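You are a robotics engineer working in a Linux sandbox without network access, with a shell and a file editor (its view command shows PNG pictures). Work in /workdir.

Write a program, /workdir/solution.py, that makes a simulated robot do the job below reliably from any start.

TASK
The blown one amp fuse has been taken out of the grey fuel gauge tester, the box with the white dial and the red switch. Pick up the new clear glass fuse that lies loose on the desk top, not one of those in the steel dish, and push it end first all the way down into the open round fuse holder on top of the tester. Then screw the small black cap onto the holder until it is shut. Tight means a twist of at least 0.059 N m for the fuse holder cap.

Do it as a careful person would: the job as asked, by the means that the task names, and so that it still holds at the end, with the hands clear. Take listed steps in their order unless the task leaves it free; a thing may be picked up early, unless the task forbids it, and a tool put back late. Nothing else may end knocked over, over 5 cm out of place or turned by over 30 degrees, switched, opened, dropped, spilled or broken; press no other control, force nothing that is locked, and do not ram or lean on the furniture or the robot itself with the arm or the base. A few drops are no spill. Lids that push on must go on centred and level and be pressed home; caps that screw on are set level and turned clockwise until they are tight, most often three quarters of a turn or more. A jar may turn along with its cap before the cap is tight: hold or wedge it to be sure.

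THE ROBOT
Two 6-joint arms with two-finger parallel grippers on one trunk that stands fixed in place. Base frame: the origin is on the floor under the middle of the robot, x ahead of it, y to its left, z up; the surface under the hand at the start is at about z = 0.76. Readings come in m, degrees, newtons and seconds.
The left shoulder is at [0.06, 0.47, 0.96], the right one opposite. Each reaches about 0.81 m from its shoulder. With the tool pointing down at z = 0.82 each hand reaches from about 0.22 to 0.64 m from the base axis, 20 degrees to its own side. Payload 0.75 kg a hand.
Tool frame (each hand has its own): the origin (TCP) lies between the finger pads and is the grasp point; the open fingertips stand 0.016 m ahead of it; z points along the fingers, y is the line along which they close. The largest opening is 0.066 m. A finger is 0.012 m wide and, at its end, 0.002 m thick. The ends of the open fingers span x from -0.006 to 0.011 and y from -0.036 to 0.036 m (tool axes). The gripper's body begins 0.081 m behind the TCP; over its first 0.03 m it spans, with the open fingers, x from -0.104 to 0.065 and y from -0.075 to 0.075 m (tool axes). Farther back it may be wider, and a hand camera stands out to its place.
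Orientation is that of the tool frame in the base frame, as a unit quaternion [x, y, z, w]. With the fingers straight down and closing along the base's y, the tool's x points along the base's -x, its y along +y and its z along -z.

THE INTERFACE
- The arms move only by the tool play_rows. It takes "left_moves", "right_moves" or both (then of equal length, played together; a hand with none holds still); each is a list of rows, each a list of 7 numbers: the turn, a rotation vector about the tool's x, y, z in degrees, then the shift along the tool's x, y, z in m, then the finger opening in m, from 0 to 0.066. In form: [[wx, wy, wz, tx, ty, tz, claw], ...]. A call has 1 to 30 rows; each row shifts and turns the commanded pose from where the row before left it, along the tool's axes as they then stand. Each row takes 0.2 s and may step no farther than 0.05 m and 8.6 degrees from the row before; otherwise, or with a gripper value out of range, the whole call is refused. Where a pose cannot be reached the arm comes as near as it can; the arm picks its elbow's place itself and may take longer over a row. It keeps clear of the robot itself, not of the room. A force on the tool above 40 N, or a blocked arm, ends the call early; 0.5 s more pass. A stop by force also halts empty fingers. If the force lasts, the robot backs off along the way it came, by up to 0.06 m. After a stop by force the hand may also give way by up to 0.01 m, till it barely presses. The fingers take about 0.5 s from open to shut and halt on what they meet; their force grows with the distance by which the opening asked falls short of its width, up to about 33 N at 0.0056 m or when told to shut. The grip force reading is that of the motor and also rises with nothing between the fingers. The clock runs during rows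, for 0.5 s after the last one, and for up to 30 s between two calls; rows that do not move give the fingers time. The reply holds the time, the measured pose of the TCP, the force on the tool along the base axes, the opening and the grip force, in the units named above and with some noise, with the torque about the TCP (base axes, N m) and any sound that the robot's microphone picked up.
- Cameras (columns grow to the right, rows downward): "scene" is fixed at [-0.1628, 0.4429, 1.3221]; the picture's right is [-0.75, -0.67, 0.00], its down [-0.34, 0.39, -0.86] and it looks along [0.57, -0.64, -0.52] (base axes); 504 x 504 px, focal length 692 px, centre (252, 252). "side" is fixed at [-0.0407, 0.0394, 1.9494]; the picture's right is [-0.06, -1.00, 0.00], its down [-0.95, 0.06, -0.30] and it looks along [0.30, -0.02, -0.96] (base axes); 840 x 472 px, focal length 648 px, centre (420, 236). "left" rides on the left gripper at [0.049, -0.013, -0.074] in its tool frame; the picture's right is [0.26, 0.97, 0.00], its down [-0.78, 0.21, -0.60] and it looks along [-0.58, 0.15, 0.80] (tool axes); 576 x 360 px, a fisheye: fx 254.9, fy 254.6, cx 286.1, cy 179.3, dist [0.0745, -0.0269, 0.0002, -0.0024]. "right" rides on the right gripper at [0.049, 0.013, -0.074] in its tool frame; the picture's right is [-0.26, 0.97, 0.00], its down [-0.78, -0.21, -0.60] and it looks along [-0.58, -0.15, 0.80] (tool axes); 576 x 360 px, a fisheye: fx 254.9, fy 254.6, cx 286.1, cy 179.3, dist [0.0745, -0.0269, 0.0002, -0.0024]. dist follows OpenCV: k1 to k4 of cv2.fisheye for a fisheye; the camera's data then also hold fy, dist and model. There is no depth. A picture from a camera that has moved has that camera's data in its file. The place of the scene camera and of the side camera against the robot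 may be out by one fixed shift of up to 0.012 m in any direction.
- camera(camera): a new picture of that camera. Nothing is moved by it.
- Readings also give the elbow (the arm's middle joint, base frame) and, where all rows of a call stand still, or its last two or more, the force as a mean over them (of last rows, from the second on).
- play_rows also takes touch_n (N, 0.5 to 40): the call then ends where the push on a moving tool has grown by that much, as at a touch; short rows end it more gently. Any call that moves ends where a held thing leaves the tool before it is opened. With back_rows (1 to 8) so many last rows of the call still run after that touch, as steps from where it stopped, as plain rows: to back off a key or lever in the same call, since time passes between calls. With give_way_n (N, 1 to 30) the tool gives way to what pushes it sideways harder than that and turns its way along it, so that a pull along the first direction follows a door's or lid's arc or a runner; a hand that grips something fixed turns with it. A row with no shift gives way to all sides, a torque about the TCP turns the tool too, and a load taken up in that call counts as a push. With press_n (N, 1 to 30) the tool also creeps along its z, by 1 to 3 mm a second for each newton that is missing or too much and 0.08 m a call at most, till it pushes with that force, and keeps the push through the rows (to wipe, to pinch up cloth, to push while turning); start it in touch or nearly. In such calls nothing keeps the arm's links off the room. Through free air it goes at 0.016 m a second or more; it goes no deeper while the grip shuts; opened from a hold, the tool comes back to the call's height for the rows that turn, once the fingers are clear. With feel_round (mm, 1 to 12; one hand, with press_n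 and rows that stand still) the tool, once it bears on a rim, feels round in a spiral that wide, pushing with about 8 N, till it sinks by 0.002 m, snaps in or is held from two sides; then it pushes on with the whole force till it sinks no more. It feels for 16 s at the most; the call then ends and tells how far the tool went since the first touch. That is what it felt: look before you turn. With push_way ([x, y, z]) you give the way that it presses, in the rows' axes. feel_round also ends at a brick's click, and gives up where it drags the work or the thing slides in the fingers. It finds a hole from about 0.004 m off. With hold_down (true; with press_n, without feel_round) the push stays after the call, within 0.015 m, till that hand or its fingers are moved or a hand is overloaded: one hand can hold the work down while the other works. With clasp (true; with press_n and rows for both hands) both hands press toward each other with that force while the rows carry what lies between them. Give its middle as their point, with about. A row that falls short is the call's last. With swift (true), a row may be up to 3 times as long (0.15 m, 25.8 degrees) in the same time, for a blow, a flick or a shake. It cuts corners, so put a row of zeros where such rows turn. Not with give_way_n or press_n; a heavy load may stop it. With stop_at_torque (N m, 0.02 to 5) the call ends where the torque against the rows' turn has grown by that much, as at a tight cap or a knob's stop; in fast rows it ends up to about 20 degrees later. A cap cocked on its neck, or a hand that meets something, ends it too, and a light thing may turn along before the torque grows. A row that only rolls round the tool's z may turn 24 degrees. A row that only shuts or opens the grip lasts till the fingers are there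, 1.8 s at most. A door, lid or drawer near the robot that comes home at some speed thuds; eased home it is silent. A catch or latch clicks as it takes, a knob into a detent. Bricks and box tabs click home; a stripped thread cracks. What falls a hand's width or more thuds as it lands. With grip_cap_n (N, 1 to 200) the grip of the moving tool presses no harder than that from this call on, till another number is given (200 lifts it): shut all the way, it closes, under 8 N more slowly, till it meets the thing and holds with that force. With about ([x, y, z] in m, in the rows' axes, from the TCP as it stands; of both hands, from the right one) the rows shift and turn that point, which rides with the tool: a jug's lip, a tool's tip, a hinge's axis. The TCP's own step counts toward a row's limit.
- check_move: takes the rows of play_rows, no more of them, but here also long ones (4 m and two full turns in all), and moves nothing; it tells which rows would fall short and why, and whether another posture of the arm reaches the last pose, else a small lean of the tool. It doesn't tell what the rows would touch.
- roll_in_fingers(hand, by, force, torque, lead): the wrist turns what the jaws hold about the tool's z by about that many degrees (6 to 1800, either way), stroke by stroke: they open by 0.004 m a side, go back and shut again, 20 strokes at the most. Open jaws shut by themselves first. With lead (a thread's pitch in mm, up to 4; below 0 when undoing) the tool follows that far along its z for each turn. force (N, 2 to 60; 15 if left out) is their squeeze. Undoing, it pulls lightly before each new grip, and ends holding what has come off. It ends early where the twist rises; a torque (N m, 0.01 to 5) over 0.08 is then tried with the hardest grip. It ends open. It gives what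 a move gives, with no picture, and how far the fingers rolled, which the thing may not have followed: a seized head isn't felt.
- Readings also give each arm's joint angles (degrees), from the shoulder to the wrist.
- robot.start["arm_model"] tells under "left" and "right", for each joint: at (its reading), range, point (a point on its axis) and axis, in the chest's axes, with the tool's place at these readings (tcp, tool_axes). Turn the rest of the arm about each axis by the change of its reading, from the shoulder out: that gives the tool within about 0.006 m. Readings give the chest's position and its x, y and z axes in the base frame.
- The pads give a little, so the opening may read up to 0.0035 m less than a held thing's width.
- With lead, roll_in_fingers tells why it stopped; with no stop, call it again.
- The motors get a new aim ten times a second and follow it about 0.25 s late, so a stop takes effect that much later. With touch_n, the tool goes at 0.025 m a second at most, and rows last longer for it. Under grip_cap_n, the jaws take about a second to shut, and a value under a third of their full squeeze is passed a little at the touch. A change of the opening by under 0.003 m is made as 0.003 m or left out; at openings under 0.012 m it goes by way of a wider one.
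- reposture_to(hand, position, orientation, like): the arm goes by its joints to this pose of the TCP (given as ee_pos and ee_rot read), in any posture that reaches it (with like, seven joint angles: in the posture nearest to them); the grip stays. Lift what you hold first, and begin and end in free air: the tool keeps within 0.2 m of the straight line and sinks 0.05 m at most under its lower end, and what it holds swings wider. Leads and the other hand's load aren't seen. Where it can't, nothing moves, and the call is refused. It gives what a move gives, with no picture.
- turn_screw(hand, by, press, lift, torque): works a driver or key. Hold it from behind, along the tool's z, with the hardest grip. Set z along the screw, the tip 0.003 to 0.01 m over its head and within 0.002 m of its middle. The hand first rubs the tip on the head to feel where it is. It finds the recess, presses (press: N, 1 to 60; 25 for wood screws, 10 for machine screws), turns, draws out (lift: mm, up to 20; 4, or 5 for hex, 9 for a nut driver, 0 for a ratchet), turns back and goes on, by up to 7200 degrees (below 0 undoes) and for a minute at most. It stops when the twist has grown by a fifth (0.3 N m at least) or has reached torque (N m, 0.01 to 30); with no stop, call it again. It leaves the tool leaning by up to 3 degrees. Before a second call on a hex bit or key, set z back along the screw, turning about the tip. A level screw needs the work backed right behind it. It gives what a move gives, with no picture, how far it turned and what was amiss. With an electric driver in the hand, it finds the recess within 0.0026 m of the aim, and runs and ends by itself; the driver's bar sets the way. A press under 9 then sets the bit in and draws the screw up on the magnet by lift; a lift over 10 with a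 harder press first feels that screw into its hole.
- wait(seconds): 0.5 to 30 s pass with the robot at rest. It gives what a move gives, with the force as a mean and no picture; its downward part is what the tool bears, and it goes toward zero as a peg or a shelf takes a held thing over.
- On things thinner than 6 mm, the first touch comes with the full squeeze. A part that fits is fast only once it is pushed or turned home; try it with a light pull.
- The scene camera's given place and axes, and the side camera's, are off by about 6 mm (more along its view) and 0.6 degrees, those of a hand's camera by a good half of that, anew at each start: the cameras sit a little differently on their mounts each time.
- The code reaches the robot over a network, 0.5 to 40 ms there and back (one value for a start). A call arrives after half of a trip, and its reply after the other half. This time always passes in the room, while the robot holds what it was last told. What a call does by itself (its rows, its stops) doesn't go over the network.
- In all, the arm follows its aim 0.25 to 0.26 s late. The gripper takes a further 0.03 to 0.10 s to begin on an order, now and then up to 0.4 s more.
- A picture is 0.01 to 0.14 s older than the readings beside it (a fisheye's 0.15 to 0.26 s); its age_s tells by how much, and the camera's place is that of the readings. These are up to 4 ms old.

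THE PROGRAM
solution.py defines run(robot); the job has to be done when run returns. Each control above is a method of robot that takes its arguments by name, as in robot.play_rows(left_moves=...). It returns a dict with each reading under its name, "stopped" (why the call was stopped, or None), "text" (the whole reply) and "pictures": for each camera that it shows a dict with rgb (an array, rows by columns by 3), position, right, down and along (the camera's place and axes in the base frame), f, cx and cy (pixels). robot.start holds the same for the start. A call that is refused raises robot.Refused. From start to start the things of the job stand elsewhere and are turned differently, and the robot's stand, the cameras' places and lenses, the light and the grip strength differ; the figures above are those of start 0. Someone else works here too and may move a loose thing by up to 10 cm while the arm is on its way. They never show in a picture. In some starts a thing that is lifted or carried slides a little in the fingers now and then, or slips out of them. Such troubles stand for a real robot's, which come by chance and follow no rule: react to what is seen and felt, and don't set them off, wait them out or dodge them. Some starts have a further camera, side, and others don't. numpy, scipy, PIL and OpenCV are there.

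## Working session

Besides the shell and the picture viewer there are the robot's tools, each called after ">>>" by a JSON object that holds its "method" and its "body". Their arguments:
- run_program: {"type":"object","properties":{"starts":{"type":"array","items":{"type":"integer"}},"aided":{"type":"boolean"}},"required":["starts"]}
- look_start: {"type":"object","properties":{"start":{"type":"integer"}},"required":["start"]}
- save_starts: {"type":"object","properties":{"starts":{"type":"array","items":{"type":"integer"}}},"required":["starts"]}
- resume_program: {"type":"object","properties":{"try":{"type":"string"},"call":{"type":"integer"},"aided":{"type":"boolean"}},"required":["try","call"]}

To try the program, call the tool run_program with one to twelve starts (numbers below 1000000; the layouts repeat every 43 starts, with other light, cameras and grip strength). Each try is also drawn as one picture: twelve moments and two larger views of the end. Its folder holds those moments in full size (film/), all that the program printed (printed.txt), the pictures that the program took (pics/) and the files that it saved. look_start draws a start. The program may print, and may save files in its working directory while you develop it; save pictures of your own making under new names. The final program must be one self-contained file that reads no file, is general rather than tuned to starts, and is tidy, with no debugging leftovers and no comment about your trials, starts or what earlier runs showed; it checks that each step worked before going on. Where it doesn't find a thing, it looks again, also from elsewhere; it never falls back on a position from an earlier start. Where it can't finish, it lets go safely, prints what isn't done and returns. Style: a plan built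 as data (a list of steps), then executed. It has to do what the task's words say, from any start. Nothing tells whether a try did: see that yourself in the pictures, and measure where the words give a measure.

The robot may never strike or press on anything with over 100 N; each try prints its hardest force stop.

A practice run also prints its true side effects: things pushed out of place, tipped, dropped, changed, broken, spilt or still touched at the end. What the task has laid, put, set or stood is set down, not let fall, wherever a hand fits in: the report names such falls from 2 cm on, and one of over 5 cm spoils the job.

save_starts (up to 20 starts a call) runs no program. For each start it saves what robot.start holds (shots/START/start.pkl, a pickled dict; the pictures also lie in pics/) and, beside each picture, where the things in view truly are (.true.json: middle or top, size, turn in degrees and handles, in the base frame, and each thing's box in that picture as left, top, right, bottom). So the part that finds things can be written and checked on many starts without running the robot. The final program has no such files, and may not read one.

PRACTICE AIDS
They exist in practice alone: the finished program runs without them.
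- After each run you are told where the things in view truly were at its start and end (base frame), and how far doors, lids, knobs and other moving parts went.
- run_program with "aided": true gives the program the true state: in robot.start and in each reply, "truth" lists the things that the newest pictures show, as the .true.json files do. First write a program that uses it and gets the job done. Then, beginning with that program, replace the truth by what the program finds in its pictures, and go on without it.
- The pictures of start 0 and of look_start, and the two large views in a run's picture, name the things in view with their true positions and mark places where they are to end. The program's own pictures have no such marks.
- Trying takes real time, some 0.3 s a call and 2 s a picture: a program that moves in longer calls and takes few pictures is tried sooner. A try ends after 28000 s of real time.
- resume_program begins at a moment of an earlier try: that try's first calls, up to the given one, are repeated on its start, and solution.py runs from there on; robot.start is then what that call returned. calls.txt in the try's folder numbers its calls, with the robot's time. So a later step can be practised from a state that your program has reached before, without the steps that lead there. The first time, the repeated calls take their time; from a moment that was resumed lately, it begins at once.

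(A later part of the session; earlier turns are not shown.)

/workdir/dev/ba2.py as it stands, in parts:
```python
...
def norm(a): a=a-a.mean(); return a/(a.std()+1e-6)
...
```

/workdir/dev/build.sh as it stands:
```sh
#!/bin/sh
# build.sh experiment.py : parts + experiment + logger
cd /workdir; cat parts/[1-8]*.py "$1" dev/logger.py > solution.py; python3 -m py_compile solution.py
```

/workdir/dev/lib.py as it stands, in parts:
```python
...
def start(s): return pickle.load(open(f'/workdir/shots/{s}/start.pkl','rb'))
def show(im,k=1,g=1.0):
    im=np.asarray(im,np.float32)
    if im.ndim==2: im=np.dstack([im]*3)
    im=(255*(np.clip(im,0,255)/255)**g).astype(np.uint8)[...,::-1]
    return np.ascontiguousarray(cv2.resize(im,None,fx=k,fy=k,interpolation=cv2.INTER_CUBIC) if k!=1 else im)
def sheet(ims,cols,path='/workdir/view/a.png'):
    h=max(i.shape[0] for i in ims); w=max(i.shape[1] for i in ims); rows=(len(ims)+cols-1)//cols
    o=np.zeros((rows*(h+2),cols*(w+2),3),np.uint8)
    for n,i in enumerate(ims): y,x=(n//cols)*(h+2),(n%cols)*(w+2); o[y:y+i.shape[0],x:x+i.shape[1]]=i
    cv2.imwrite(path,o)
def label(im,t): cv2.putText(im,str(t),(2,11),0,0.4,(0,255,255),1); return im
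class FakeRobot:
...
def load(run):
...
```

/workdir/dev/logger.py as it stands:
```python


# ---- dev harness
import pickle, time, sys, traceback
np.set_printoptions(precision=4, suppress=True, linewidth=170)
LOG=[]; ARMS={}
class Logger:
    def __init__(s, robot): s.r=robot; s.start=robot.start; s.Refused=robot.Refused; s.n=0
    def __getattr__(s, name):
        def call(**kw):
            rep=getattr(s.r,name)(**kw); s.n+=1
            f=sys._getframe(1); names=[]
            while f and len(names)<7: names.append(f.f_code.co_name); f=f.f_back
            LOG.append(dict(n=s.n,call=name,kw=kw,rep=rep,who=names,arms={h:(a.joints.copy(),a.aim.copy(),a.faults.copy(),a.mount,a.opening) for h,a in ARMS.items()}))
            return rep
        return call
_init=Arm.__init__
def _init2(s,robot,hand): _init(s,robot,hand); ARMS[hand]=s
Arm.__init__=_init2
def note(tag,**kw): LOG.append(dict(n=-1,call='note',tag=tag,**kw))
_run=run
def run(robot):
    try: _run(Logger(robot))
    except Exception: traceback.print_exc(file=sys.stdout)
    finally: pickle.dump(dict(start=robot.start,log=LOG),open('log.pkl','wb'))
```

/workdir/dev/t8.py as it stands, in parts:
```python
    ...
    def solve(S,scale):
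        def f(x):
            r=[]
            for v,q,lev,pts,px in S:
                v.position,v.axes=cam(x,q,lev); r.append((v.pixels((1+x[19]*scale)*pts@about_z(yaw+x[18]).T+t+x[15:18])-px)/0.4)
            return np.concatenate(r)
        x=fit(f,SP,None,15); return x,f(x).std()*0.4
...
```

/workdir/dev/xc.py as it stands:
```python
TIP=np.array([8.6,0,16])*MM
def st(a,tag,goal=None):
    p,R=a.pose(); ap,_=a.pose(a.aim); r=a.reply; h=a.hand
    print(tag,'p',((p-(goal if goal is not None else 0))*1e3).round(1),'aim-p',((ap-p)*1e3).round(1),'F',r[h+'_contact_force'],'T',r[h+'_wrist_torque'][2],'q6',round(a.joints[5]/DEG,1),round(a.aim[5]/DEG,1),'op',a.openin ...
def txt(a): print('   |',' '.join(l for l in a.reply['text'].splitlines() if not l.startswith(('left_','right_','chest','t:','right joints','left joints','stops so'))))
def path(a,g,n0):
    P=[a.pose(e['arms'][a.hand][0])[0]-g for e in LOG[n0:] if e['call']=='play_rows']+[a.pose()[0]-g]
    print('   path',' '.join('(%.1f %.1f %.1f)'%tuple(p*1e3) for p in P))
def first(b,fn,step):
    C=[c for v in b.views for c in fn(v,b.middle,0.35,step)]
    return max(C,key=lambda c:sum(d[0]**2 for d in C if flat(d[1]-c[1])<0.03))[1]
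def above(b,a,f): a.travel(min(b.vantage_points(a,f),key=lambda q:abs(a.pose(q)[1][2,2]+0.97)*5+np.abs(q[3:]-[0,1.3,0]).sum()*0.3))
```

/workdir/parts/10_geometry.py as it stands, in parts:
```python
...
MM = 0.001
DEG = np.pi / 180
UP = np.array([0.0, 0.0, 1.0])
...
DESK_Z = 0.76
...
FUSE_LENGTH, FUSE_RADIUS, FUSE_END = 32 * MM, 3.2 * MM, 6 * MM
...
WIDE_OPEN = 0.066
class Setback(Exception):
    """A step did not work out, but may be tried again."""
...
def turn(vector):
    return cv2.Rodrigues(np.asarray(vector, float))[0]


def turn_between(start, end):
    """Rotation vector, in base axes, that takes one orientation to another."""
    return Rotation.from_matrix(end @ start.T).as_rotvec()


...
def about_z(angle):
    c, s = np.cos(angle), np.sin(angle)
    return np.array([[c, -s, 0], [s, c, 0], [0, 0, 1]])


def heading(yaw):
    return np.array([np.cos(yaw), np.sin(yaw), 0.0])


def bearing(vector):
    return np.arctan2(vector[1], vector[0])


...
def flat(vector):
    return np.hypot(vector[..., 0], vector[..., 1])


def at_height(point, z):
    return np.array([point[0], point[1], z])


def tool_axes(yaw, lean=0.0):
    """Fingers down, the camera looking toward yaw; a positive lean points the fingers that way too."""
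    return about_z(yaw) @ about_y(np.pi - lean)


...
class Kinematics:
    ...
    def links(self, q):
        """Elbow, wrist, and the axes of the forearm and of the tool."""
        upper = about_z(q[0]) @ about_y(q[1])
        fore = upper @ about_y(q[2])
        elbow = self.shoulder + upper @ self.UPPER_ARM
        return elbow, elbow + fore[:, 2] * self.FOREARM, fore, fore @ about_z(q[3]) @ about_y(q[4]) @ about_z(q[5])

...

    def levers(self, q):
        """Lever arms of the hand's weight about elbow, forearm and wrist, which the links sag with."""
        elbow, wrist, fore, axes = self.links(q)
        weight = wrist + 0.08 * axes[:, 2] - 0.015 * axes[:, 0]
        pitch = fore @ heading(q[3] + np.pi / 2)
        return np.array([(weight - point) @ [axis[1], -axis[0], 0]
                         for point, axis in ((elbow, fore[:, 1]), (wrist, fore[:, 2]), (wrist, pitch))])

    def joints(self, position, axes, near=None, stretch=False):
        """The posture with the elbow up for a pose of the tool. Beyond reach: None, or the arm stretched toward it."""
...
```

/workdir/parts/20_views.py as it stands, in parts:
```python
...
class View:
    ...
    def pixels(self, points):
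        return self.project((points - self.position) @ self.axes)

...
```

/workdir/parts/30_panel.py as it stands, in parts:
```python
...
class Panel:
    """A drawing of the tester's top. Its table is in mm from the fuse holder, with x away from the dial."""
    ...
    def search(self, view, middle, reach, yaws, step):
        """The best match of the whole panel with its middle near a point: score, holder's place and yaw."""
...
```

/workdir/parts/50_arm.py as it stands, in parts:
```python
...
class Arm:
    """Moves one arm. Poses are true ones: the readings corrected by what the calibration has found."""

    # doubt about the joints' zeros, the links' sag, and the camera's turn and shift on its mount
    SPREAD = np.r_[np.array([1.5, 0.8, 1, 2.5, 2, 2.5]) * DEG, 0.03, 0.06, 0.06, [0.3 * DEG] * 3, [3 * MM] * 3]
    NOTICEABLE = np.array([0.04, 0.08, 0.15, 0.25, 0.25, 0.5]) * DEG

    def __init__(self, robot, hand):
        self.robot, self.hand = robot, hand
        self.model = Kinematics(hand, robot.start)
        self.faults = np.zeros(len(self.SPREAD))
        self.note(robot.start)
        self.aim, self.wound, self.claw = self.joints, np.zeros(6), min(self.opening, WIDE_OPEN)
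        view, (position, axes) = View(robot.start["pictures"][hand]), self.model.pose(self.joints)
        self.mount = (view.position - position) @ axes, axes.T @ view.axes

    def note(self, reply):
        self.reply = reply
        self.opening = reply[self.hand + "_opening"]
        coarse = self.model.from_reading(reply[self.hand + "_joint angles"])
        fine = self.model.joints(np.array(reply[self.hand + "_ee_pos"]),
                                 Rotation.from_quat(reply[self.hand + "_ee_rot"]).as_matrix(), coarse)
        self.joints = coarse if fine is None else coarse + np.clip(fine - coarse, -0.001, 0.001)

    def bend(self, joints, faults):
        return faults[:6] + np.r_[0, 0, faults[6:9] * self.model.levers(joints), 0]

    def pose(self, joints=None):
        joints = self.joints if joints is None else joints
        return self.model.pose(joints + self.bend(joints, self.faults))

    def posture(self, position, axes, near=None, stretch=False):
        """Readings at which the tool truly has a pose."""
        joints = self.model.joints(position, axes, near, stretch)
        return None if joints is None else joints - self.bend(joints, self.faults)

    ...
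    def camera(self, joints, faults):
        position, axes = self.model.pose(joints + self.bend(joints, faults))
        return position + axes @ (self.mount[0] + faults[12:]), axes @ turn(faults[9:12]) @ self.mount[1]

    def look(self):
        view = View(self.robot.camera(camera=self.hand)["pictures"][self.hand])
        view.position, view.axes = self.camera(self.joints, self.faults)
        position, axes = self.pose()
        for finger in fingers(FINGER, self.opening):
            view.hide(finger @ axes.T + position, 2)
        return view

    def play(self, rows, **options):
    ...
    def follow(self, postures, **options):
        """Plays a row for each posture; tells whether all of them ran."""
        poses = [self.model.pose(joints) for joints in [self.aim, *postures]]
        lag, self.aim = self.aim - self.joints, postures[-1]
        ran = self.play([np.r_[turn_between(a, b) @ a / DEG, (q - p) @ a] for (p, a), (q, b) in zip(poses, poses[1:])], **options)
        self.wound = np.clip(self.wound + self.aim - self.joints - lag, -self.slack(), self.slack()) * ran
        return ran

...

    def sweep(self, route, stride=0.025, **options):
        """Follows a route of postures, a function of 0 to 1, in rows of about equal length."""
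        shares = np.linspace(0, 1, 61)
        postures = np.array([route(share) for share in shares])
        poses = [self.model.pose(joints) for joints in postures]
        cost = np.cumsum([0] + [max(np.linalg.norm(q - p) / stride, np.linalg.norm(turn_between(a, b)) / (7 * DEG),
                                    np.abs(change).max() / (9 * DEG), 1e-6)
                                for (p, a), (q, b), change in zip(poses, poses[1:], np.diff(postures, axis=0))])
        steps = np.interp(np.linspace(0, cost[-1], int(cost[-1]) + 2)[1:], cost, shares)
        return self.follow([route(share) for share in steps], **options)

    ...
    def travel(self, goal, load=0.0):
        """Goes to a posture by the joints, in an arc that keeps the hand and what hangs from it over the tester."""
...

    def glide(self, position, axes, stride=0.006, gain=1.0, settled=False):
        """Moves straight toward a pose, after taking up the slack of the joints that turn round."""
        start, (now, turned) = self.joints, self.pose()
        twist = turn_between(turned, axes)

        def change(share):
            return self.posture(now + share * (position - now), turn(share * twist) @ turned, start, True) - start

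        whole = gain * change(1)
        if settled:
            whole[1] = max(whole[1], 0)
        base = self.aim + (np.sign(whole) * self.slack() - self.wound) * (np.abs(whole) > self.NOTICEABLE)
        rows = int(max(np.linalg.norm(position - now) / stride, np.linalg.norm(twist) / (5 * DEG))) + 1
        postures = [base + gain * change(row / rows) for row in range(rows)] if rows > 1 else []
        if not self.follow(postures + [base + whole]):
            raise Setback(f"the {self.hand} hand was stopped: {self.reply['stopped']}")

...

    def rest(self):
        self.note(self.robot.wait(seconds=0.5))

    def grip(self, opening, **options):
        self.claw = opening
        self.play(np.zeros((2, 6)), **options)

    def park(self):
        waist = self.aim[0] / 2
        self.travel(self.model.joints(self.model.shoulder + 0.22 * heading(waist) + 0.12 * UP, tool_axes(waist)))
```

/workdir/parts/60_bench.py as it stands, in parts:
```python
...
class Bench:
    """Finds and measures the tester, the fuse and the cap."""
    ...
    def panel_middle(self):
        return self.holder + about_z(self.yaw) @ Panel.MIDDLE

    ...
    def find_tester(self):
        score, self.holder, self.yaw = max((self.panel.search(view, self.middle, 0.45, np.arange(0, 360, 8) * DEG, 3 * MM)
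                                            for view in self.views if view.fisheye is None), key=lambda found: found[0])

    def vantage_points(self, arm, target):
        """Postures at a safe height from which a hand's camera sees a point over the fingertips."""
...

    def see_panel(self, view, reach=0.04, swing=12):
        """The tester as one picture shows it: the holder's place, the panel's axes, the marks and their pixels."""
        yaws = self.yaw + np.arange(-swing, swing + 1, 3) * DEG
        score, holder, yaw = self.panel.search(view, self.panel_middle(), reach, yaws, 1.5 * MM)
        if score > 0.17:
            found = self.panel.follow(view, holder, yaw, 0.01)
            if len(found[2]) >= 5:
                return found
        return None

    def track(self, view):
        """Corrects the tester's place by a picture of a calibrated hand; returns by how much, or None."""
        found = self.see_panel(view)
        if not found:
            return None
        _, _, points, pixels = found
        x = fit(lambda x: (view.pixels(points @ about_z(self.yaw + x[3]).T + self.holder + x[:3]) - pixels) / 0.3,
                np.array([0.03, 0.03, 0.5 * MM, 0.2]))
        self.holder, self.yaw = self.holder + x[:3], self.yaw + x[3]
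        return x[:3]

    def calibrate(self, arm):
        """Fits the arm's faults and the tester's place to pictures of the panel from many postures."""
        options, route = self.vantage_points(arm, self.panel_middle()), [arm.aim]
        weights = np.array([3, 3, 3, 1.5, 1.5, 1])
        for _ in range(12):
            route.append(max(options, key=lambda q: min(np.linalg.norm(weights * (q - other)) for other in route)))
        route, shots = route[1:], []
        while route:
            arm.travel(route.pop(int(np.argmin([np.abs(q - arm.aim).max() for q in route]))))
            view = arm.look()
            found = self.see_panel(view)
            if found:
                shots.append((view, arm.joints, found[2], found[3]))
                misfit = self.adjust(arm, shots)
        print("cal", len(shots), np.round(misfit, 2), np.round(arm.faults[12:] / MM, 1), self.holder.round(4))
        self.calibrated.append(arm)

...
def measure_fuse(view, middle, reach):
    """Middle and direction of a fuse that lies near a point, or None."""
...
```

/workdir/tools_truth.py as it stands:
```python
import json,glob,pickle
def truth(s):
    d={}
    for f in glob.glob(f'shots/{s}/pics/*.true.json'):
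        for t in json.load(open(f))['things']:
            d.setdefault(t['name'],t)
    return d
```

View /workdir/view/a.png

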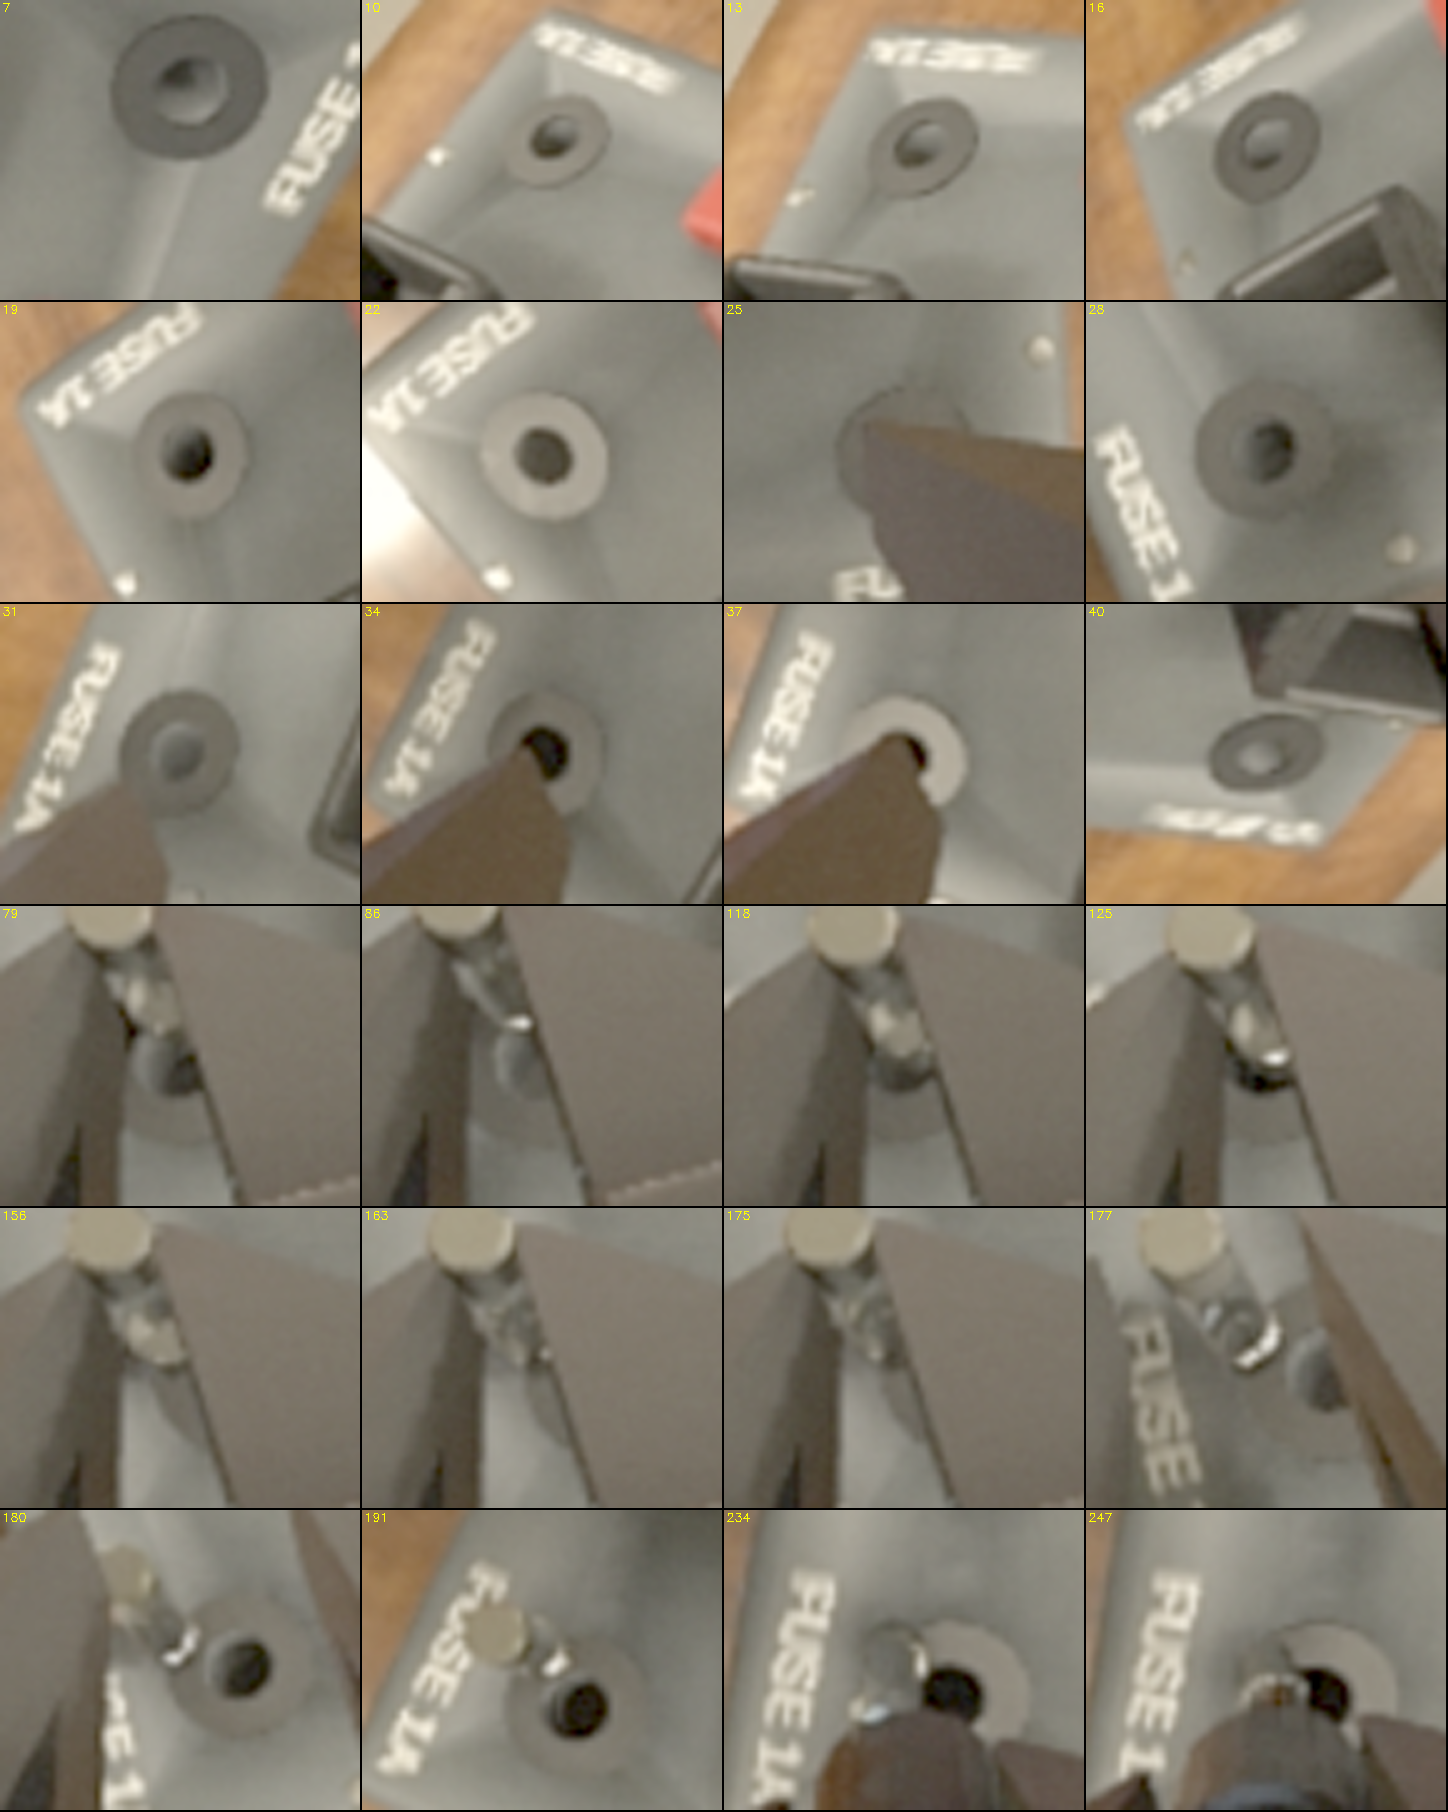

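```bash
cd /workdir && cp dev/xc.py dev/x5.py && cat >> dev/x5.py <<'E'
def run(robot):
    b=Bench(robot)
    for a in b.arms: a.park()
    a=b.arms[1]
    for p,axes in ((np.array([0.36,0.0,0.93]),tool_axes(1.0)),(np.array([0.33,0.0,0.93]),tool_axes(280*DEG,-45*DEG))):
        a.travel(a.posture(p+0.04*UP,axes)); q=a.posture(p,axes); s=a.aim; a.sweep(lambda t:s+(q-s)*t,0.006); print('q',q/DEG)
        for tag,d,kw in (('zero',0,{}),('down',1,{}),('give',1,dict(give_way_n=30)),('touch',1,dict(touch_n=30))):
            print(tag)
            for k in range(10):
                P,R=a.pose(a.aim); 
                if d: a.follow([a.posture(P-d*MM*UP,R,a.aim)],**kw)
                else: a.play(np.zeros((1,6)))
                print('  ',((a.aim-a.joints)/DEG).round(2),((a.pose()[0]-a.pose(a.aim)[0])*1e3).round(1),a.reply['right_contact_force'],a.reply['stopped'] or '')
E
dev/build.sh dev/x5.py
```

```text
(no output)
```

>>> {"method": "run_program", "body": {"starts": [2]}}

```text
start 2: the program ran to its end; ended at 80 s after 90 calls; force stops 0; side effects: none; picture: runs/011_start2/film.png
truly, at the start (base frame, m): one amp fuse middle [0.37, -0.11, 0.763], turned -90.0 degrees; tester fuse holder top [0.321, 0.052, 0.794], turned 180.0 degrees; fuel gauge tester middle [0.373, 0.024, 0.795], turned 180.0 degrees; tester switch middle [0.362, 0.052, 0.814], turned to -10.0 degrees (shut -10.0, open 10.0); fuel gauge needle middle [0.421, 0.034, 0.812], turned to -0.0 degrees (shut 0.0, open 100.0); tester battery middle [0.418, -0.019, 0.796], turned 180.0 degrees; fuse holder cap middle [0.44, -0.13, 0.77], turned -90.0 degrees; test probe middle [0.514, 0.212, 0.768], turned 108.0 degrees; test probe middle [0.539, 0.203, 0.768],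 turned 104.0 degrees; smoked five amp fuse middle [0.61, -0.138, 0.767], turned -90.0 degrees; five amp fuse middle [0.61, -0.114, 0.767], turned -85.0 degrees; fuse dish middle [0.61, -0.115, 0.77], turned -90.0 degrees; fifteen amp fuse middle [0.614, -0.126, 0.767], turned -95.0 degrees; black lead plug middle [0.61, 0.252, 0.797], turned -70.0 degrees; red lead plug middle [0.628, 0.22, 0.797], turned -70.0 degrees; smoked one amp fuse middle [0.635, -0.12, 0.767], turned 0.0 degrees
truly, at the end (base frame, m): one amp fuse middle [0.37, -0.11, 0.763], turned -90.0 degrees; tester fuse holder top [0.321, 0.052, 0.794], turned 180.0 degrees; fuel gauge tester middle [0.373, 0.024, 0.795], turned 180.0 degrees; tester switch middle [0.362, 0.052, 0.814], turned to -10.0 degrees (shut -10.0, open 10.0); tester battery middle [0.418, -0.019, 0.796], turned 180.0 degrees; fuse holder cap middle [0.44, -0.13, 0.77], turned -90.0 degrees; test probe middle [0.514, 0.212, 0.768], turned 108.0 degrees; test probe middle [0.539, 0.203, 0.768], turned 104.0 degrees; five amp fuse middle [0.61, -0.114, 0.767], turned -85.0 degrees; fuse dish middle [0.61, -0.115, 0.77], turned -90.0 degrees; fifteen amp fuse middle [0.614, -0.126, 0.767], turned -95.0 degrees; smoked five amp fuse middle [0.61, -0.138, 0.767], turned -90.0 degrees; smoked one amp fuse middle [0.635, -0.12, 0.767], turned 0.0 degrees; red lead plug middle [0.628, 0.22, 0.797], turned -70.0 degrees; black lead plug middle [0.61, 0.252, 0.797], turned -70.0 degrees; multimeter dial middle [0.663, 0.255, 0.801], turned to 0.0 degrees (shut 0.0, open 135.0)
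truly, parts that move: tester switch turns from -10 (shut) to 10 (open) degrees: -10 at the start, -10 to -10 on the way, -10 at the end; fuel gauge needle turns from 0 (shut) to 100 (open) degrees: -0 at the start, -0 to -0 on the way, -0 at the end; multimeter dial turns from 0 (shut) to 135 (open) degrees: 0 at the start, 0 to 0 on the way, 0 at the end
.5 7.1] [1.7, -0.1, 4.7] 
   [-0.03  0.4   0.73  0.49 -0.42 -0.58] [1.1 1.7 7.3] [0.4, -0.9, 5.4] 
   [-0.03  0.36  0.63  0.49 -0.42 -0.58] [0.8 1.4 6.3] [-0.4, -1.3, 4.5] 
   [-0.03  0.35  0.63  0.49 -0.39 -0.58] [0.9 1.4 6.3] [-0.2, -1.1, 4.7] 
   [-0.03  0.36  0.63  0.49 -0.38 -0.58] [0.9 1.4 6.3] [0.2, 0.0, 4.6] 
down
   [-0.03  0.45  0.64  0.49 -0.41 -0.52] [0.9 1.5 7.2] [-1.3, -0.2, 5.5] 
   [ 0.03  0.5   0.71  0.54 -0.46 -0.64] [1.4 1.4 8. ] [0.0, 0.1, 4.6] 
   [ 0.03  0.54  0.74  0.57 -0.51 -0.62] [1.4 1.4 8.4] [2.1, 2.6, 5.4] 
   [ 0.04  0.6   0.7   0.5  -0.48 -0.6 ] [1.4 1.4 9. ] [1.5, 2.3, 5.7] 
   [ 0.03  0.55  0.76  0.43 -0.47 -0.58] [1.5 1.8 9. ] [2.2, 2.2, 6.6] 
   [ 0.08  0.66  0.53  0.4  -0.49 -0.53] [1.2 0.8 8.6] [2.9, 1.9, 6.7] 
   [ 0.02  0.77  0.49  0.49 -0.47 -0.63] [0.7 0.8 9.2] [0.9, 0.6, 5.7] 
   [ 0.06  0.68  0.51  0.31 -0.39 -0.41] [1.2 1.1 8.9] [3.4, 2.6, 7.2] 
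   [ 0.04  0.66  0.63  0.46 -0.47 -0.51] [1.3 1.3 9.1] [2.0, 1.2, 6.8] 
   [ 0.04  0.55  0.5   0.29 -0.33 -0.29] [1.2 1.2 7.7] [0.7, 0.8, 6.1] 
give
   [ 0.04  0.63  0.56  0.32 -0.4  -0.37] [1.2 1.4 8.7] [1.9, 2.1, 6.3] 
   [ 0.01  0.62  0.53  0.35 -0.35 -0.35] [1.1 1.4 8.3] [2.3, 2.4, 5.1] 
   [ 0.01  0.57  0.59  0.39 -0.39 -0.44] [1.1 1.5 8.1] [2.6, 2.6, 6.1] 
   [ 0.02  0.64  0.35  0.22 -0.27 -0.22] [0.8 1.  7.6] [3.2, 1.5, 6.9] 
   [ 0.05  0.68  0.33  0.36 -0.26 -0.4 ] [1.1 0.6 7.7] [1.0, -0.1, 5.6] 
   [ 0.04  0.68  0.41  0.39 -0.3  -0.39] [1.2 0.8 8. ] [1.7, 1.7, 5.1] 
   [ 0.05  0.59  0.43  0.33 -0.27 -0.47] [1.3 1.  7.5] [1.8, 0.3, 5.5] 
   [ 0.01  0.58  0.45  0.33 -0.21 -0.46] [1.3 1.3 7.5] [1.6, 0.2, 5.9] 
   [ 0.    0.53  0.5   0.3  -0.21 -0.45] [1.4 1.6 7.5] [1.6, 1.0, 6.1] 
   [ 0.    0.54  0.57  0.34 -0.31 -0.33] [1.3 1.7 7.9] [1.3, 2.1, 6.6] 
touch
   [-0.01  0.67  0.25  0.22 -0.23 -0.39] [0.4 0.9 7.3] [2.6, 2.4, 5.7] 
   [ 0.01  0.55  0.3   0.29 -0.21 -0.35] [0.8 0.9 6.5] [-1.7, -2.0, 4.4] 
   [ 0.06  0.52  0.36  0.19 -0.31 -0.23] [1.  0.9 6.7] [2.3, 1.9, 5.5] 
   [-0.01  0.64  0.33  0.19 -0.27 -0.18] [0.5 1.3 7.6] [3.0, 1.5, 5.7] 
   [-0.01  0.74  0.34  0.33 -0.28 -0.27] [0.7 1.1 8.3] [1.5, 2.3, 5.5] 
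   [ 0.03  0.7   0.34  0.27 -0.27 -0.15] [1.  1.  8.1] [2.3, 2.1, 5.8] 
   [ 0.    0.67  0.29  0.21 -0.25 -0.14] [0.6 1.1 7.6] [2.5, 1.9, 5.6] 
   [ 0.01  0.77  0.33  0.35 -0.31 -0.33] [0.8 1.  8.5] [2.2, 1.8, 5.3] 
   [-0.    0.76  0.28  0.19 -0.21 -0.22] [0.8 1.2 8.4] [1.7, 1.8, 5.2] 
   [ 0.02  0.65  0.32  0.12 -0.19 -0.26] [1.1 1.3 7.7] [2.9, 0.9, 6.0]
```

```bash
cd /workdir && head -n 58 runs/011_start2/printed.txt
```

```text
q [57.45   46.1576 42.9166 -0.     90.9258  0.1542]
zero
   [ 0.2  -2.09  1.21  0.19 -0.93  0.14] [  2.   -1.8 -14. ] [18.1, 26.1, 3.0] 
   [ 0.2  -2.06  1.17  0.19 -0.92  0.13] [  1.9  -1.8 -13.9] [17.3, 24.8, 2.7] 
   [ 0.2  -2.06  1.19  0.19 -0.93  0.13] [  1.9  -1.8 -13.8] [15.9, 23.8, 3.4] 
   [ 0.19 -2.04  1.16  0.19 -0.92  0.12] [  1.8  -1.8 -13.7] [15.3, 23.4, 1.9] 
   [ 0.18 -2.02  1.13  0.19 -0.92  0.12] [  1.7  -1.8 -13.7] [14.6, 22.1, 1.7] 
   [ 0.18 -2.02  1.15  0.19 -0.94  0.12] [  1.7  -1.8 -13.6] [13.7, 21.3, 2.2] 
   [ 0.14 -1.97  1.06  0.19 -0.89  0.1 ] [  1.3  -1.7 -13.6] [13.5, 20.3, 0.9] 
   [ 0.11 -1.89  1.06  0.24 -0.82  0.1 ] [  1.4  -1.4 -12.8] [13.3, 20.0, 0.9] 
   [ 0.11 -1.89  0.96  0.24 -0.82  0.1 ] [  1.2  -1.7 -13.3] [12.6, 18.3, 1.7] 
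   [ 0.1  -1.89  0.96  0.24 -0.82  0.1 ] [  1.1  -1.6 -13.3] [11.5, 18.0, 0.9] 
down
   [ 0.09 -1.89  0.76  0.24 -0.61  0.1 ] [  1.1  -1.6 -14.4] [17.9, 26.4, 2.9] 
   [ 0.09 -1.79  0.96  0.24 -0.81  0.02] [  1.1  -1.5 -12.4] [2.8, 3.8, -3.0] 
   [ 0.09 -1.84  1.15  0.24 -1.    0.01] [  1.1  -1.5 -11.8] [6.1, 9.2, -0.8] 
   [ 0.11 -1.89  1.42  0.2  -1.07  0.04] [  1.4  -1.  -11. ] [8.6, 10.6, 0.5] 
   [ 0.1  -1.91  1.25  0.2  -0.9   0.04] [  1.4  -1.  -12.1] [14.4, 20.6, 2.9] 
   [ 0.12 -1.8   1.23  0.15 -0.87  0.05] [  1.4  -0.9 -11.1] [15.8, 24.3, 4.2] 
   [ 0.14 -1.8   1.12  0.15 -0.86  0.07] [  1.4  -1.3 -11.6] [15.2, 25.0, 3.7] 
   [ 0.1  -1.81  1.11  0.2  -0.85  0.03] [  1.2  -1.2 -11.8] [16.2, 23.7, 3.5] 
   [ 0.1  -1.8   1.3   0.2  -1.04  0.03] [  1.2  -1.2 -10.8] [5.4, 8.5, -0.7] 
   [ 0.09 -1.77  1.11  0.2  -0.89 -0.  ] [  1.1  -1.3 -11.4] [15.9, 22.7, 3.6] 
give
   [ 0.05 -1.75  1.26  0.2  -1.06 -0.  ] [  0.7  -1.1 -10.4] [7.4, 10.4, 0.6] 
   [ 0.11 -1.67  1.02  0.15 -0.8   0.05] [  1.1  -1.2 -10.9] [15.1, 22.9, 2.6] 
   [ 0.11 -1.66  1.    0.15 -0.88  0.04] [  0.9  -1.5 -10.9] [9.2, 14.8, 0.2] 
   [ 0.11 -1.6   1.18  0.15 -0.97  0.04] [ 1.1 -1.2 -9.4] [9.7, 13.5, 2.0] 
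   [ 0.1  -1.65  1.09  0.15 -0.84  0.03] [  1.1  -1.1 -10.3] [14.1, 21.2, 2.3] 
   [ 0.08 -1.54  1.11  0.21 -0.93  0.  ] [ 1.  -1.2 -9.2] [10.3, 15.0, 2.5] 
   [ 0.07 -1.61  1.17  0.21 -0.86 -0.  ] [ 1.1 -0.8 -9.5] [14.5, 21.6, 3.3] 
   [ 0.06 -1.51  1.05  0.21 -0.89 -0.  ] [ 0.8 -1.2 -9.2] [8.6, 12.0, 0.9] 
   [ 0.09 -1.5   1.24  0.16 -0.96  0.11] [ 1.1 -0.9 -8.1] [10.8, 17.1, 2.4] 
   [ 0.08 -1.47  1.07  0.16 -0.74  0.11] [ 1.2 -0.7 -8.7] [13.5, 21.3, 2.8] 
touch
   [ 0.07 -1.36  0.93  0.16 -0.72  0.11] [ 0.9 -0.9 -8.3] [14.1, 21.1, 3.2] 
   [ 0.07 -1.34  0.59  0.21 -0.6   0.04] [ 0.5 -1.7 -9.9] [15.2, 23.2, 2.9] 
   [ 0.08 -1.4   0.7   0.15 -0.7   0.06] [ 0.5 -1.7 -9.9] [10.3, 15.9, 0.3] 
   [ 0.07 -1.36  0.84  0.15 -0.87  0.05] [ 0.4 -1.7 -8.8] [9.4, 14.8, 1.5] 
   [ 0.06 -1.38  1.08  0.21 -0.94 -0.  ] [ 0.8 -1.2 -7.8] [4.9, 8.7, 0.5] 
   [ 0.05 -1.38  1.23  0.21 -1.11 -0.  ] [ 0.7 -1.1 -7. ] [9.0, 14.1, 1.8] 
   [ 0.05 -1.34  1.28  0.16 -1.18 -0.  ] [ 0.6 -1.1 -6.4] [9.1, 14.8, 2.2] 
   [ 0.03 -1.22  1.31  0.23 -0.94  0.1 ] [ 1.2 -0.1 -5. ] [10.0, 16.8, 4.0] 
   [ 0.03 -1.2   1.32  0.16 -0.91  0.11] [ 1.1  0.1 -4.8] [11.6, 16.5, 2.9] 
   [ 0.03 -1.14  1.01  0.16 -0.78  0.11] [ 0.7 -0.5 -5.9] [11.0, 17.8, 3.1] 
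q [48.3321 24.0913 93.3715 52.529  44.3373 95.1753]
zero
   [-0.05  0.48  0.78  0.54 -0.42 -0.58] [1.1 2.  8.3] [1.9, 2.5, 6.6] 
   [-0.03  0.46  0.78  0.59 -0.51 -0.58] [1.  1.7 8. ] [0.3, 1.5, 6.0] 
   [-0.03  0.46  0.72  0.56 -0.47 -0.58] [0.9 1.6 7.7] [1.1, 0.9, 5.7] 
   [-0.02  0.46  0.69  0.53 -0.45 -0.57] [0.9 1.5 7.5] [1.1, 1.0, 5.2] 
   [-0.01  0.43  0.73  0.49 -0.45 -0.55] [1.1 1.7 7.6] [-0.3, 0.8, 4.5] 
   [-0.02  0.43  0.64  0.47 -0.41 -0.58] [0.9 1.5 7.1] [1.7, -0.1, 4.7] 
   [-0.03  0.4   0.73  0.49 -0.42 -0.58] [1.1 1.7 7.3] [0.4, -0.9, 5.4] 
   [-0.03  0.36  0.63  0.49 -0.42 -0.58] [0.8 1.4 6.3] [-0.4, -1.3, 4.5] 
   [-0.03  0.35  0.63  0.49 -0.39 -0.58] [0.9 1.4 6.3] [-0.2, -1.1, 4.7] 
   [-0.03  0.36  0.63  0.49 -0.38 -0.58] [0.9 1.4 6.3] [0.2, 0.0, 4.6] 
down
```

```bash
cd /workdir && python3 - <<'E'
import re
p='parts/10_geometry.py'; s=open(p).read()
s=s.replace('''    def levers(self, q):''','''    def slopes(self, q):
        """For each joint, how the tool shifts and turns with it."""
        elbow, wrist, fore, axes = self.links(q)
        spindles = np.array([UP, fore[:, 1], fore[:, 1], fore[:, 2], fore @ heading(q[3] + np.pi / 2), axes[:, 2]])
        pivots = np.array([self.shoulder, self.shoulder, elbow, wrist, wrist, wrist])
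        return np.c_[np.cross(spindles, wrist + axes[:, 2] * self.HAND - pivots), spindles]

    def levers(self, q):''')
open(p,'w').write(s)
p='parts/50_arm.py'; s=open(p).read()
s=s.replace('''    NOTICEABLE = np.array([0.04, 0.08, 0.15, 0.25, 0.25, 0.5]) * DEG
''','''    READING_NOISE = np.r_[[0.1 * MM] * 3, [0.06 * DEG] * 3]
''')
s=s.replace("self.aim, self.wound, self.claw = self.joints, np.zeros(6), min(self.opening, WIDE_OPEN)","self.aim, self.claw = self.joints, min(self.opening, WIDE_OPEN)")
a=s.index("        fine = self.model.joints("); b=s.index("    def bend(")
s=s[:a]+'''        (position, axes), slopes = self.model.pose(coarse), self.model.slopes(coarse) / self.READING_NOISE
        turned = Rotation.from_quat(reply[self.hand + "_ee_rot"]).as_matrix()
        errors = np.r_[reply[self.hand + "_ee_pos"] - position, turn_between(axes, turned)] / self.READING_NOISE
        self.joints = coarse + np.linalg.solve(slopes @ slopes.T + np.eye(6) / (0.04 * DEG) ** 2, slopes @ errors)

'''+s[b:]
a=s.index("        lag, self.aim = self.aim"); b=s.index("    def sweep(")
s=s[:a]+'''        self.aim = postures[-1]
        return self.play([np.r_[turn_between(a, b) @ a / DEG, (q - p) @ a] for (p, a), (q, b) in zip(poses, poses[1:])], **options)

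'''+s[b:]
a=s.index("    def glide("); b=s.index("    def rest(")
s=s[:a]+'''    def glide(self, position, axes, stride=0.006, unwind=False):
        """Moves the aim straight on by as much as the hand is short of a pose.

        With unwind the shoulder, which friction holds far longer than the other joints, first gets its lead.
        """
        start, (now, turned), base = self.joints, self.pose(), self.aim.copy()
        twist = turn_between(turned, axes)
        rows = int(max(np.linalg.norm(position - now) / stride, np.linalg.norm(twist) / (5 * DEG))) + 1
        changes = [self.posture(now + share * (position - now), turn(share * twist) @ turned, start, True) - start
                   for share in np.arange(1, rows + 1) / rows]
        if unwind and changes[-1][1] > 0:
            base[1] = max(base[1], start[1] + 0.2 * DEG)
        elif unwind:
            base[1] = min(base[1], start[1] - 3.4 * DEG * flat(self.model.links(start)[1] - self.model.shoulder))
        if not self.follow([base] * unwind + [base + change for change in changes]):
            raise Setback(f"the {self.hand} hand was stopped: {self.reply['stopped']}")

    def lift(self, height):
        position, axes = self.pose()
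        self.glide(position + height * UP, axes, 0.008, unwind=True)

    def lead(self):
        """How far the aim lies under the hand, which tells how hard the hand presses."""
        return self.pose()[0][2] - self.pose(self.aim)[0][2]

    def lower(self, position, axes, gate, within=0.5 * MM, patience=4 * MM):
        """Feels down a plumb line to a pose, and passes the height gate only well on the line.

        Returns False if the hand comes to bear on something before.
        """
        leads, waited = [], 0
        for step in range(90):
            now = self.pose()[0]
            above = now[2] - gate
            if now[2] < position[2] + 0.5 * MM:
                return True
            if above > 2 * MM or len(leads) < 3:
                leads.append(self.lead())
            elif self.lead() > np.median(leads[-5:]) + patience:
                return False
            ready = above < 0 or waited > 7 or flat(position - now) < within + 0.15 * max(0, above - 2 * MM)
            drop, waited = (np.clip(0.2 * above, 1.2 * MM, 8 * MM), 0) if ready or step == 0 else (0.0, waited + 1)
            share = 0.7 if above > 0 else 0.3
            self.glide(at_height(now + share * (position - now), now[2] - drop), axes, unwind=step == 0)
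        raise Setback(f"the {self.hand} hand does not come down")

'''+s[b:]
open(p,'w').write(s)
p='parts/60_bench.py'; s=open(p).read()
s=s.replace('''        print("cal", len(shots), np.round(misfit, 2), np.round(arm.faults[12:] / MM, 1), self.holder.round(4))\n''','')
open(p,'w').write(s)
E
cat > dev/w4.py <<'E'
exec(open('dev/lib.py').read())
D,V,A=load('009'); b=Bench(FakeRobot(D['start'])); b.holder=np.array([0.3287,0.0485,0.8102]); b.yaw=179.8*DEG
ims=[]
for v in V:
    if 'track' in v.who or (v.cam!='scene' and np.linalg.norm(v.position-b.holder)<0.145):
        s=b.panel.search(v,b.panel_middle(),0.04,b.yaw+np.arange(-12,13,3)*DEG,1.5*MM)
        f=b.panel.follow(v,b.holder,b.yaw,0.004)
        print(v.n,round(s[0],2),len(f[2]),(f[0]-b.holder)*1e3)
        im=show(v.rgb*(0.6+0.4*v.clear[...,None]),1,0.7)
        for m in v.pixels(Panel.MARKS[:,:3]@about_z(b.yaw).T+b.holder): cv2.circle(im,tuple(int(x) for x in m),6,(0,0,255),1)
        for m in f[3]: cv2.circle(im,tuple(int(x) for x in m),8,(0,255,0),1)
        ims.append(label(im,v.n))
sheet(ims[-14:][::2][:6],2)
E
python3 dev/w4.py
```

```text
69 0.3 3 [0.69 1.62 0.31]
83 0.38 4 [0.21 1.25 1.12]
85 0.33 4 [0.04 0.85 0.3 ]
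92 0.34 3 [0.43 1.41 0.56]
112 0.39 4 [-0.12  1.15  0.67]
113 0.39 4 [-0.14  1.12  0.74]
115 0.21 3 [ 0.06  0.84 -0.02]
162 0.33 5 [ 0.1   1.15 -0.59]
176 0.36 4 [ 0.25  0.35 -0.13]
179 0.3 2 [ 0.14  0.31 -0.62]
183 0.52 8 [-0.23  0.56 -0.56]
187 0.26 3 [-0.16  0.76 -0.09]
191 0.4 7 [ 0.39  1.2  -0.89]
197 0.34 7 [ 0.19  0.72 -0.18]
200 0.32 5 [-0.17  0.91 -0.15]
203 0.43 10 [0.05 0.45 0.02]
```

View /workdir/view/a.png

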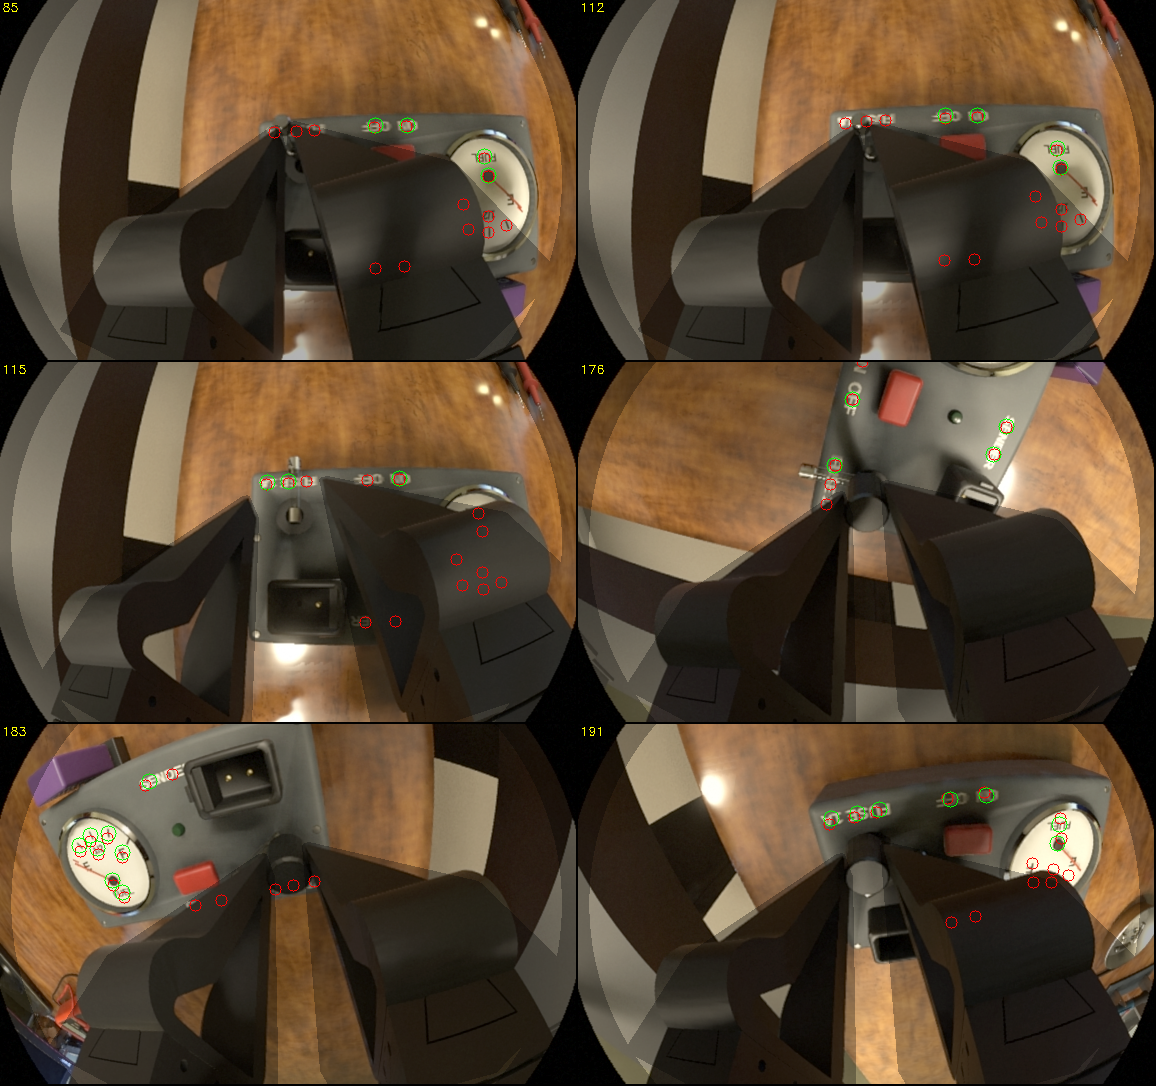

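```bash
cd /workdir && python3 - <<'E'
p='parts/60_bench.py'; s=open(p).read()
s=s.replace("def see_panel(self, view, reach=0.04, swing=12):","def see_panel(self, view, least=5, reach=0.04, swing=12):")
s=s.replace("if len(found[2]) >= 5:","if len(found[2]) >= least:")
s=s.replace("        found = self.see_panel(view)\n        if not found:","        found = self.see_panel(view, 3)\n        if not found:")
open(p,'w').write(s)
p='dev/xc.py'; s=open(p).read()
s+='''def tr(a,*names):
    r=LOG[-1]['rep']
    for t in r.get('truth',[]):
        if t['name'] in (names or ('one amp fuse','fuse holder cap','tester fuse holder')): print('      T',t['name'][-6:],t.get('centre',t.get('top')),t.get('yaw'),t.get('tilt'),t.get('foot_top_z'))
def scene(b): b.robot.camera(camera='scene'); tr(None)
'''
open(p,'w').write(s)
E
cp dev/xc.py dev/x6.py && cat >> dev/x6.py <<'E'
def run(robot):
    b=Bench(robot); b.find_tester()
    for a in b.arms: a.park()
    a=b.arms[1]; b.calibrate(a); print('holder',b.holder)
    f=first(b,spot_fuses,0.0015); above(b,a,f)
    f,u=measure_fuse(a.look(),f,0.04); print('fuse',f,u)
    u=u*np.sign(u[0]); axes=tool_axes(bearing(u),45*DEG)
    g=at_height(f-u*(FUSE_LENGTH/2-6*MM),DESK_Z)-axes@TIP
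    a.claw=0.02; a.travel(a.posture(g+0.11*UP,axes)); n=len(LOG)
    a.lower(g-0.006*UP,axes,g[2]+2*MM,1*MM,3*MM); path(a,g,n)
    a.look(); a.grip(0.0); st(a,'shut',g); a.look()
    p,R=a.pose(); held=(at_height(f,(p+R@TIP)[2]+FUSE_RADIUS)-p)@R*[1,0,1]; along=u@R*[1,0,1]; print('held',held*1e3,along); note('held',held=held,along=along)
    a.lift(0.02); st(a,'lift',g); a.lift(0.11); a.look(); tr(a); p,R=a.pose(); print('belief',p+R@held)
    tip=held+along*FUSE_LENGTH/2
    yaw=280*DEG; axes=tool_axes(yaw,-45*DEG)
    a.travel(a.posture(b.holder-axes@tip+0.05*UP+0.035*heading(yaw),axes),0.02)
    for off in (0*UP, heading(yaw)*1.3*MM, heading(yaw+2.1)*1.3*MM, heading(yaw-2.1)*1.3*MM):
        a.glide(b.holder-axes@tip+0.03*UP+0.035*heading(yaw),axes); a.rest(); v=a.look(); tr(a); print('track',b.track(v)); g=b.holder-axes@tip
        a.glide(g+0.03*UP,axes); n=len(LOG)
        r=a.lower(g+off-0.02*UP,axes,g[2]); path(a,g,n); print(r,off*1e3); st(a,'end',g); a.look(); tr(a); p,R=a.pose(); print('belief',p+R@held)
        if (a.pose()[0]-g)[2]<-4*MM: break
        for i in range(3): a.lift(0.01); st(a,'up',g)
    else: return
    for i in range(5): a.glide(a.pose()[0]-2*MM*UP,axes); st(a,'deep',g)
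    a.look(); tr(a)
    a.grip(0.03); a.look(); tr(a); a.lift(0.06); a.look(); tr(a); scene(b)
    a.claw=WIDE_OPEN; a.lift(0.04)
    V=b.vantage_points(a,b.holder)
    for q in V[::len(V)//3]: a.travel(q); a.look()
    axes=tool_axes(1.0); a.claw=0; tipc=np.array([3.4,0,16])*MM; g=b.holder-axes@tipc
    a.travel(a.posture(g+0.06*UP,axes)); n=len(LOG); a.lower(g-0.01*UP,axes,g[2]+0.018); path(a,g,n); a.look(); tr(a)
    for i in range(10):
        a.glide(at_height(g,a.pose()[0][2]-3*MM),axes); st(a,'push',g)
        if a.reply['text'].count('\n')>21: txt(a)
    a.look(); tr(a); a.lift(0.03); a.lift(0.06); a.claw=WIDE_OPEN
    for q in V[::len(V)//3]: a.travel(q); a.look()
    tr(a)
E
dev/build.sh dev/x6.py
```

```text
(no output)
```

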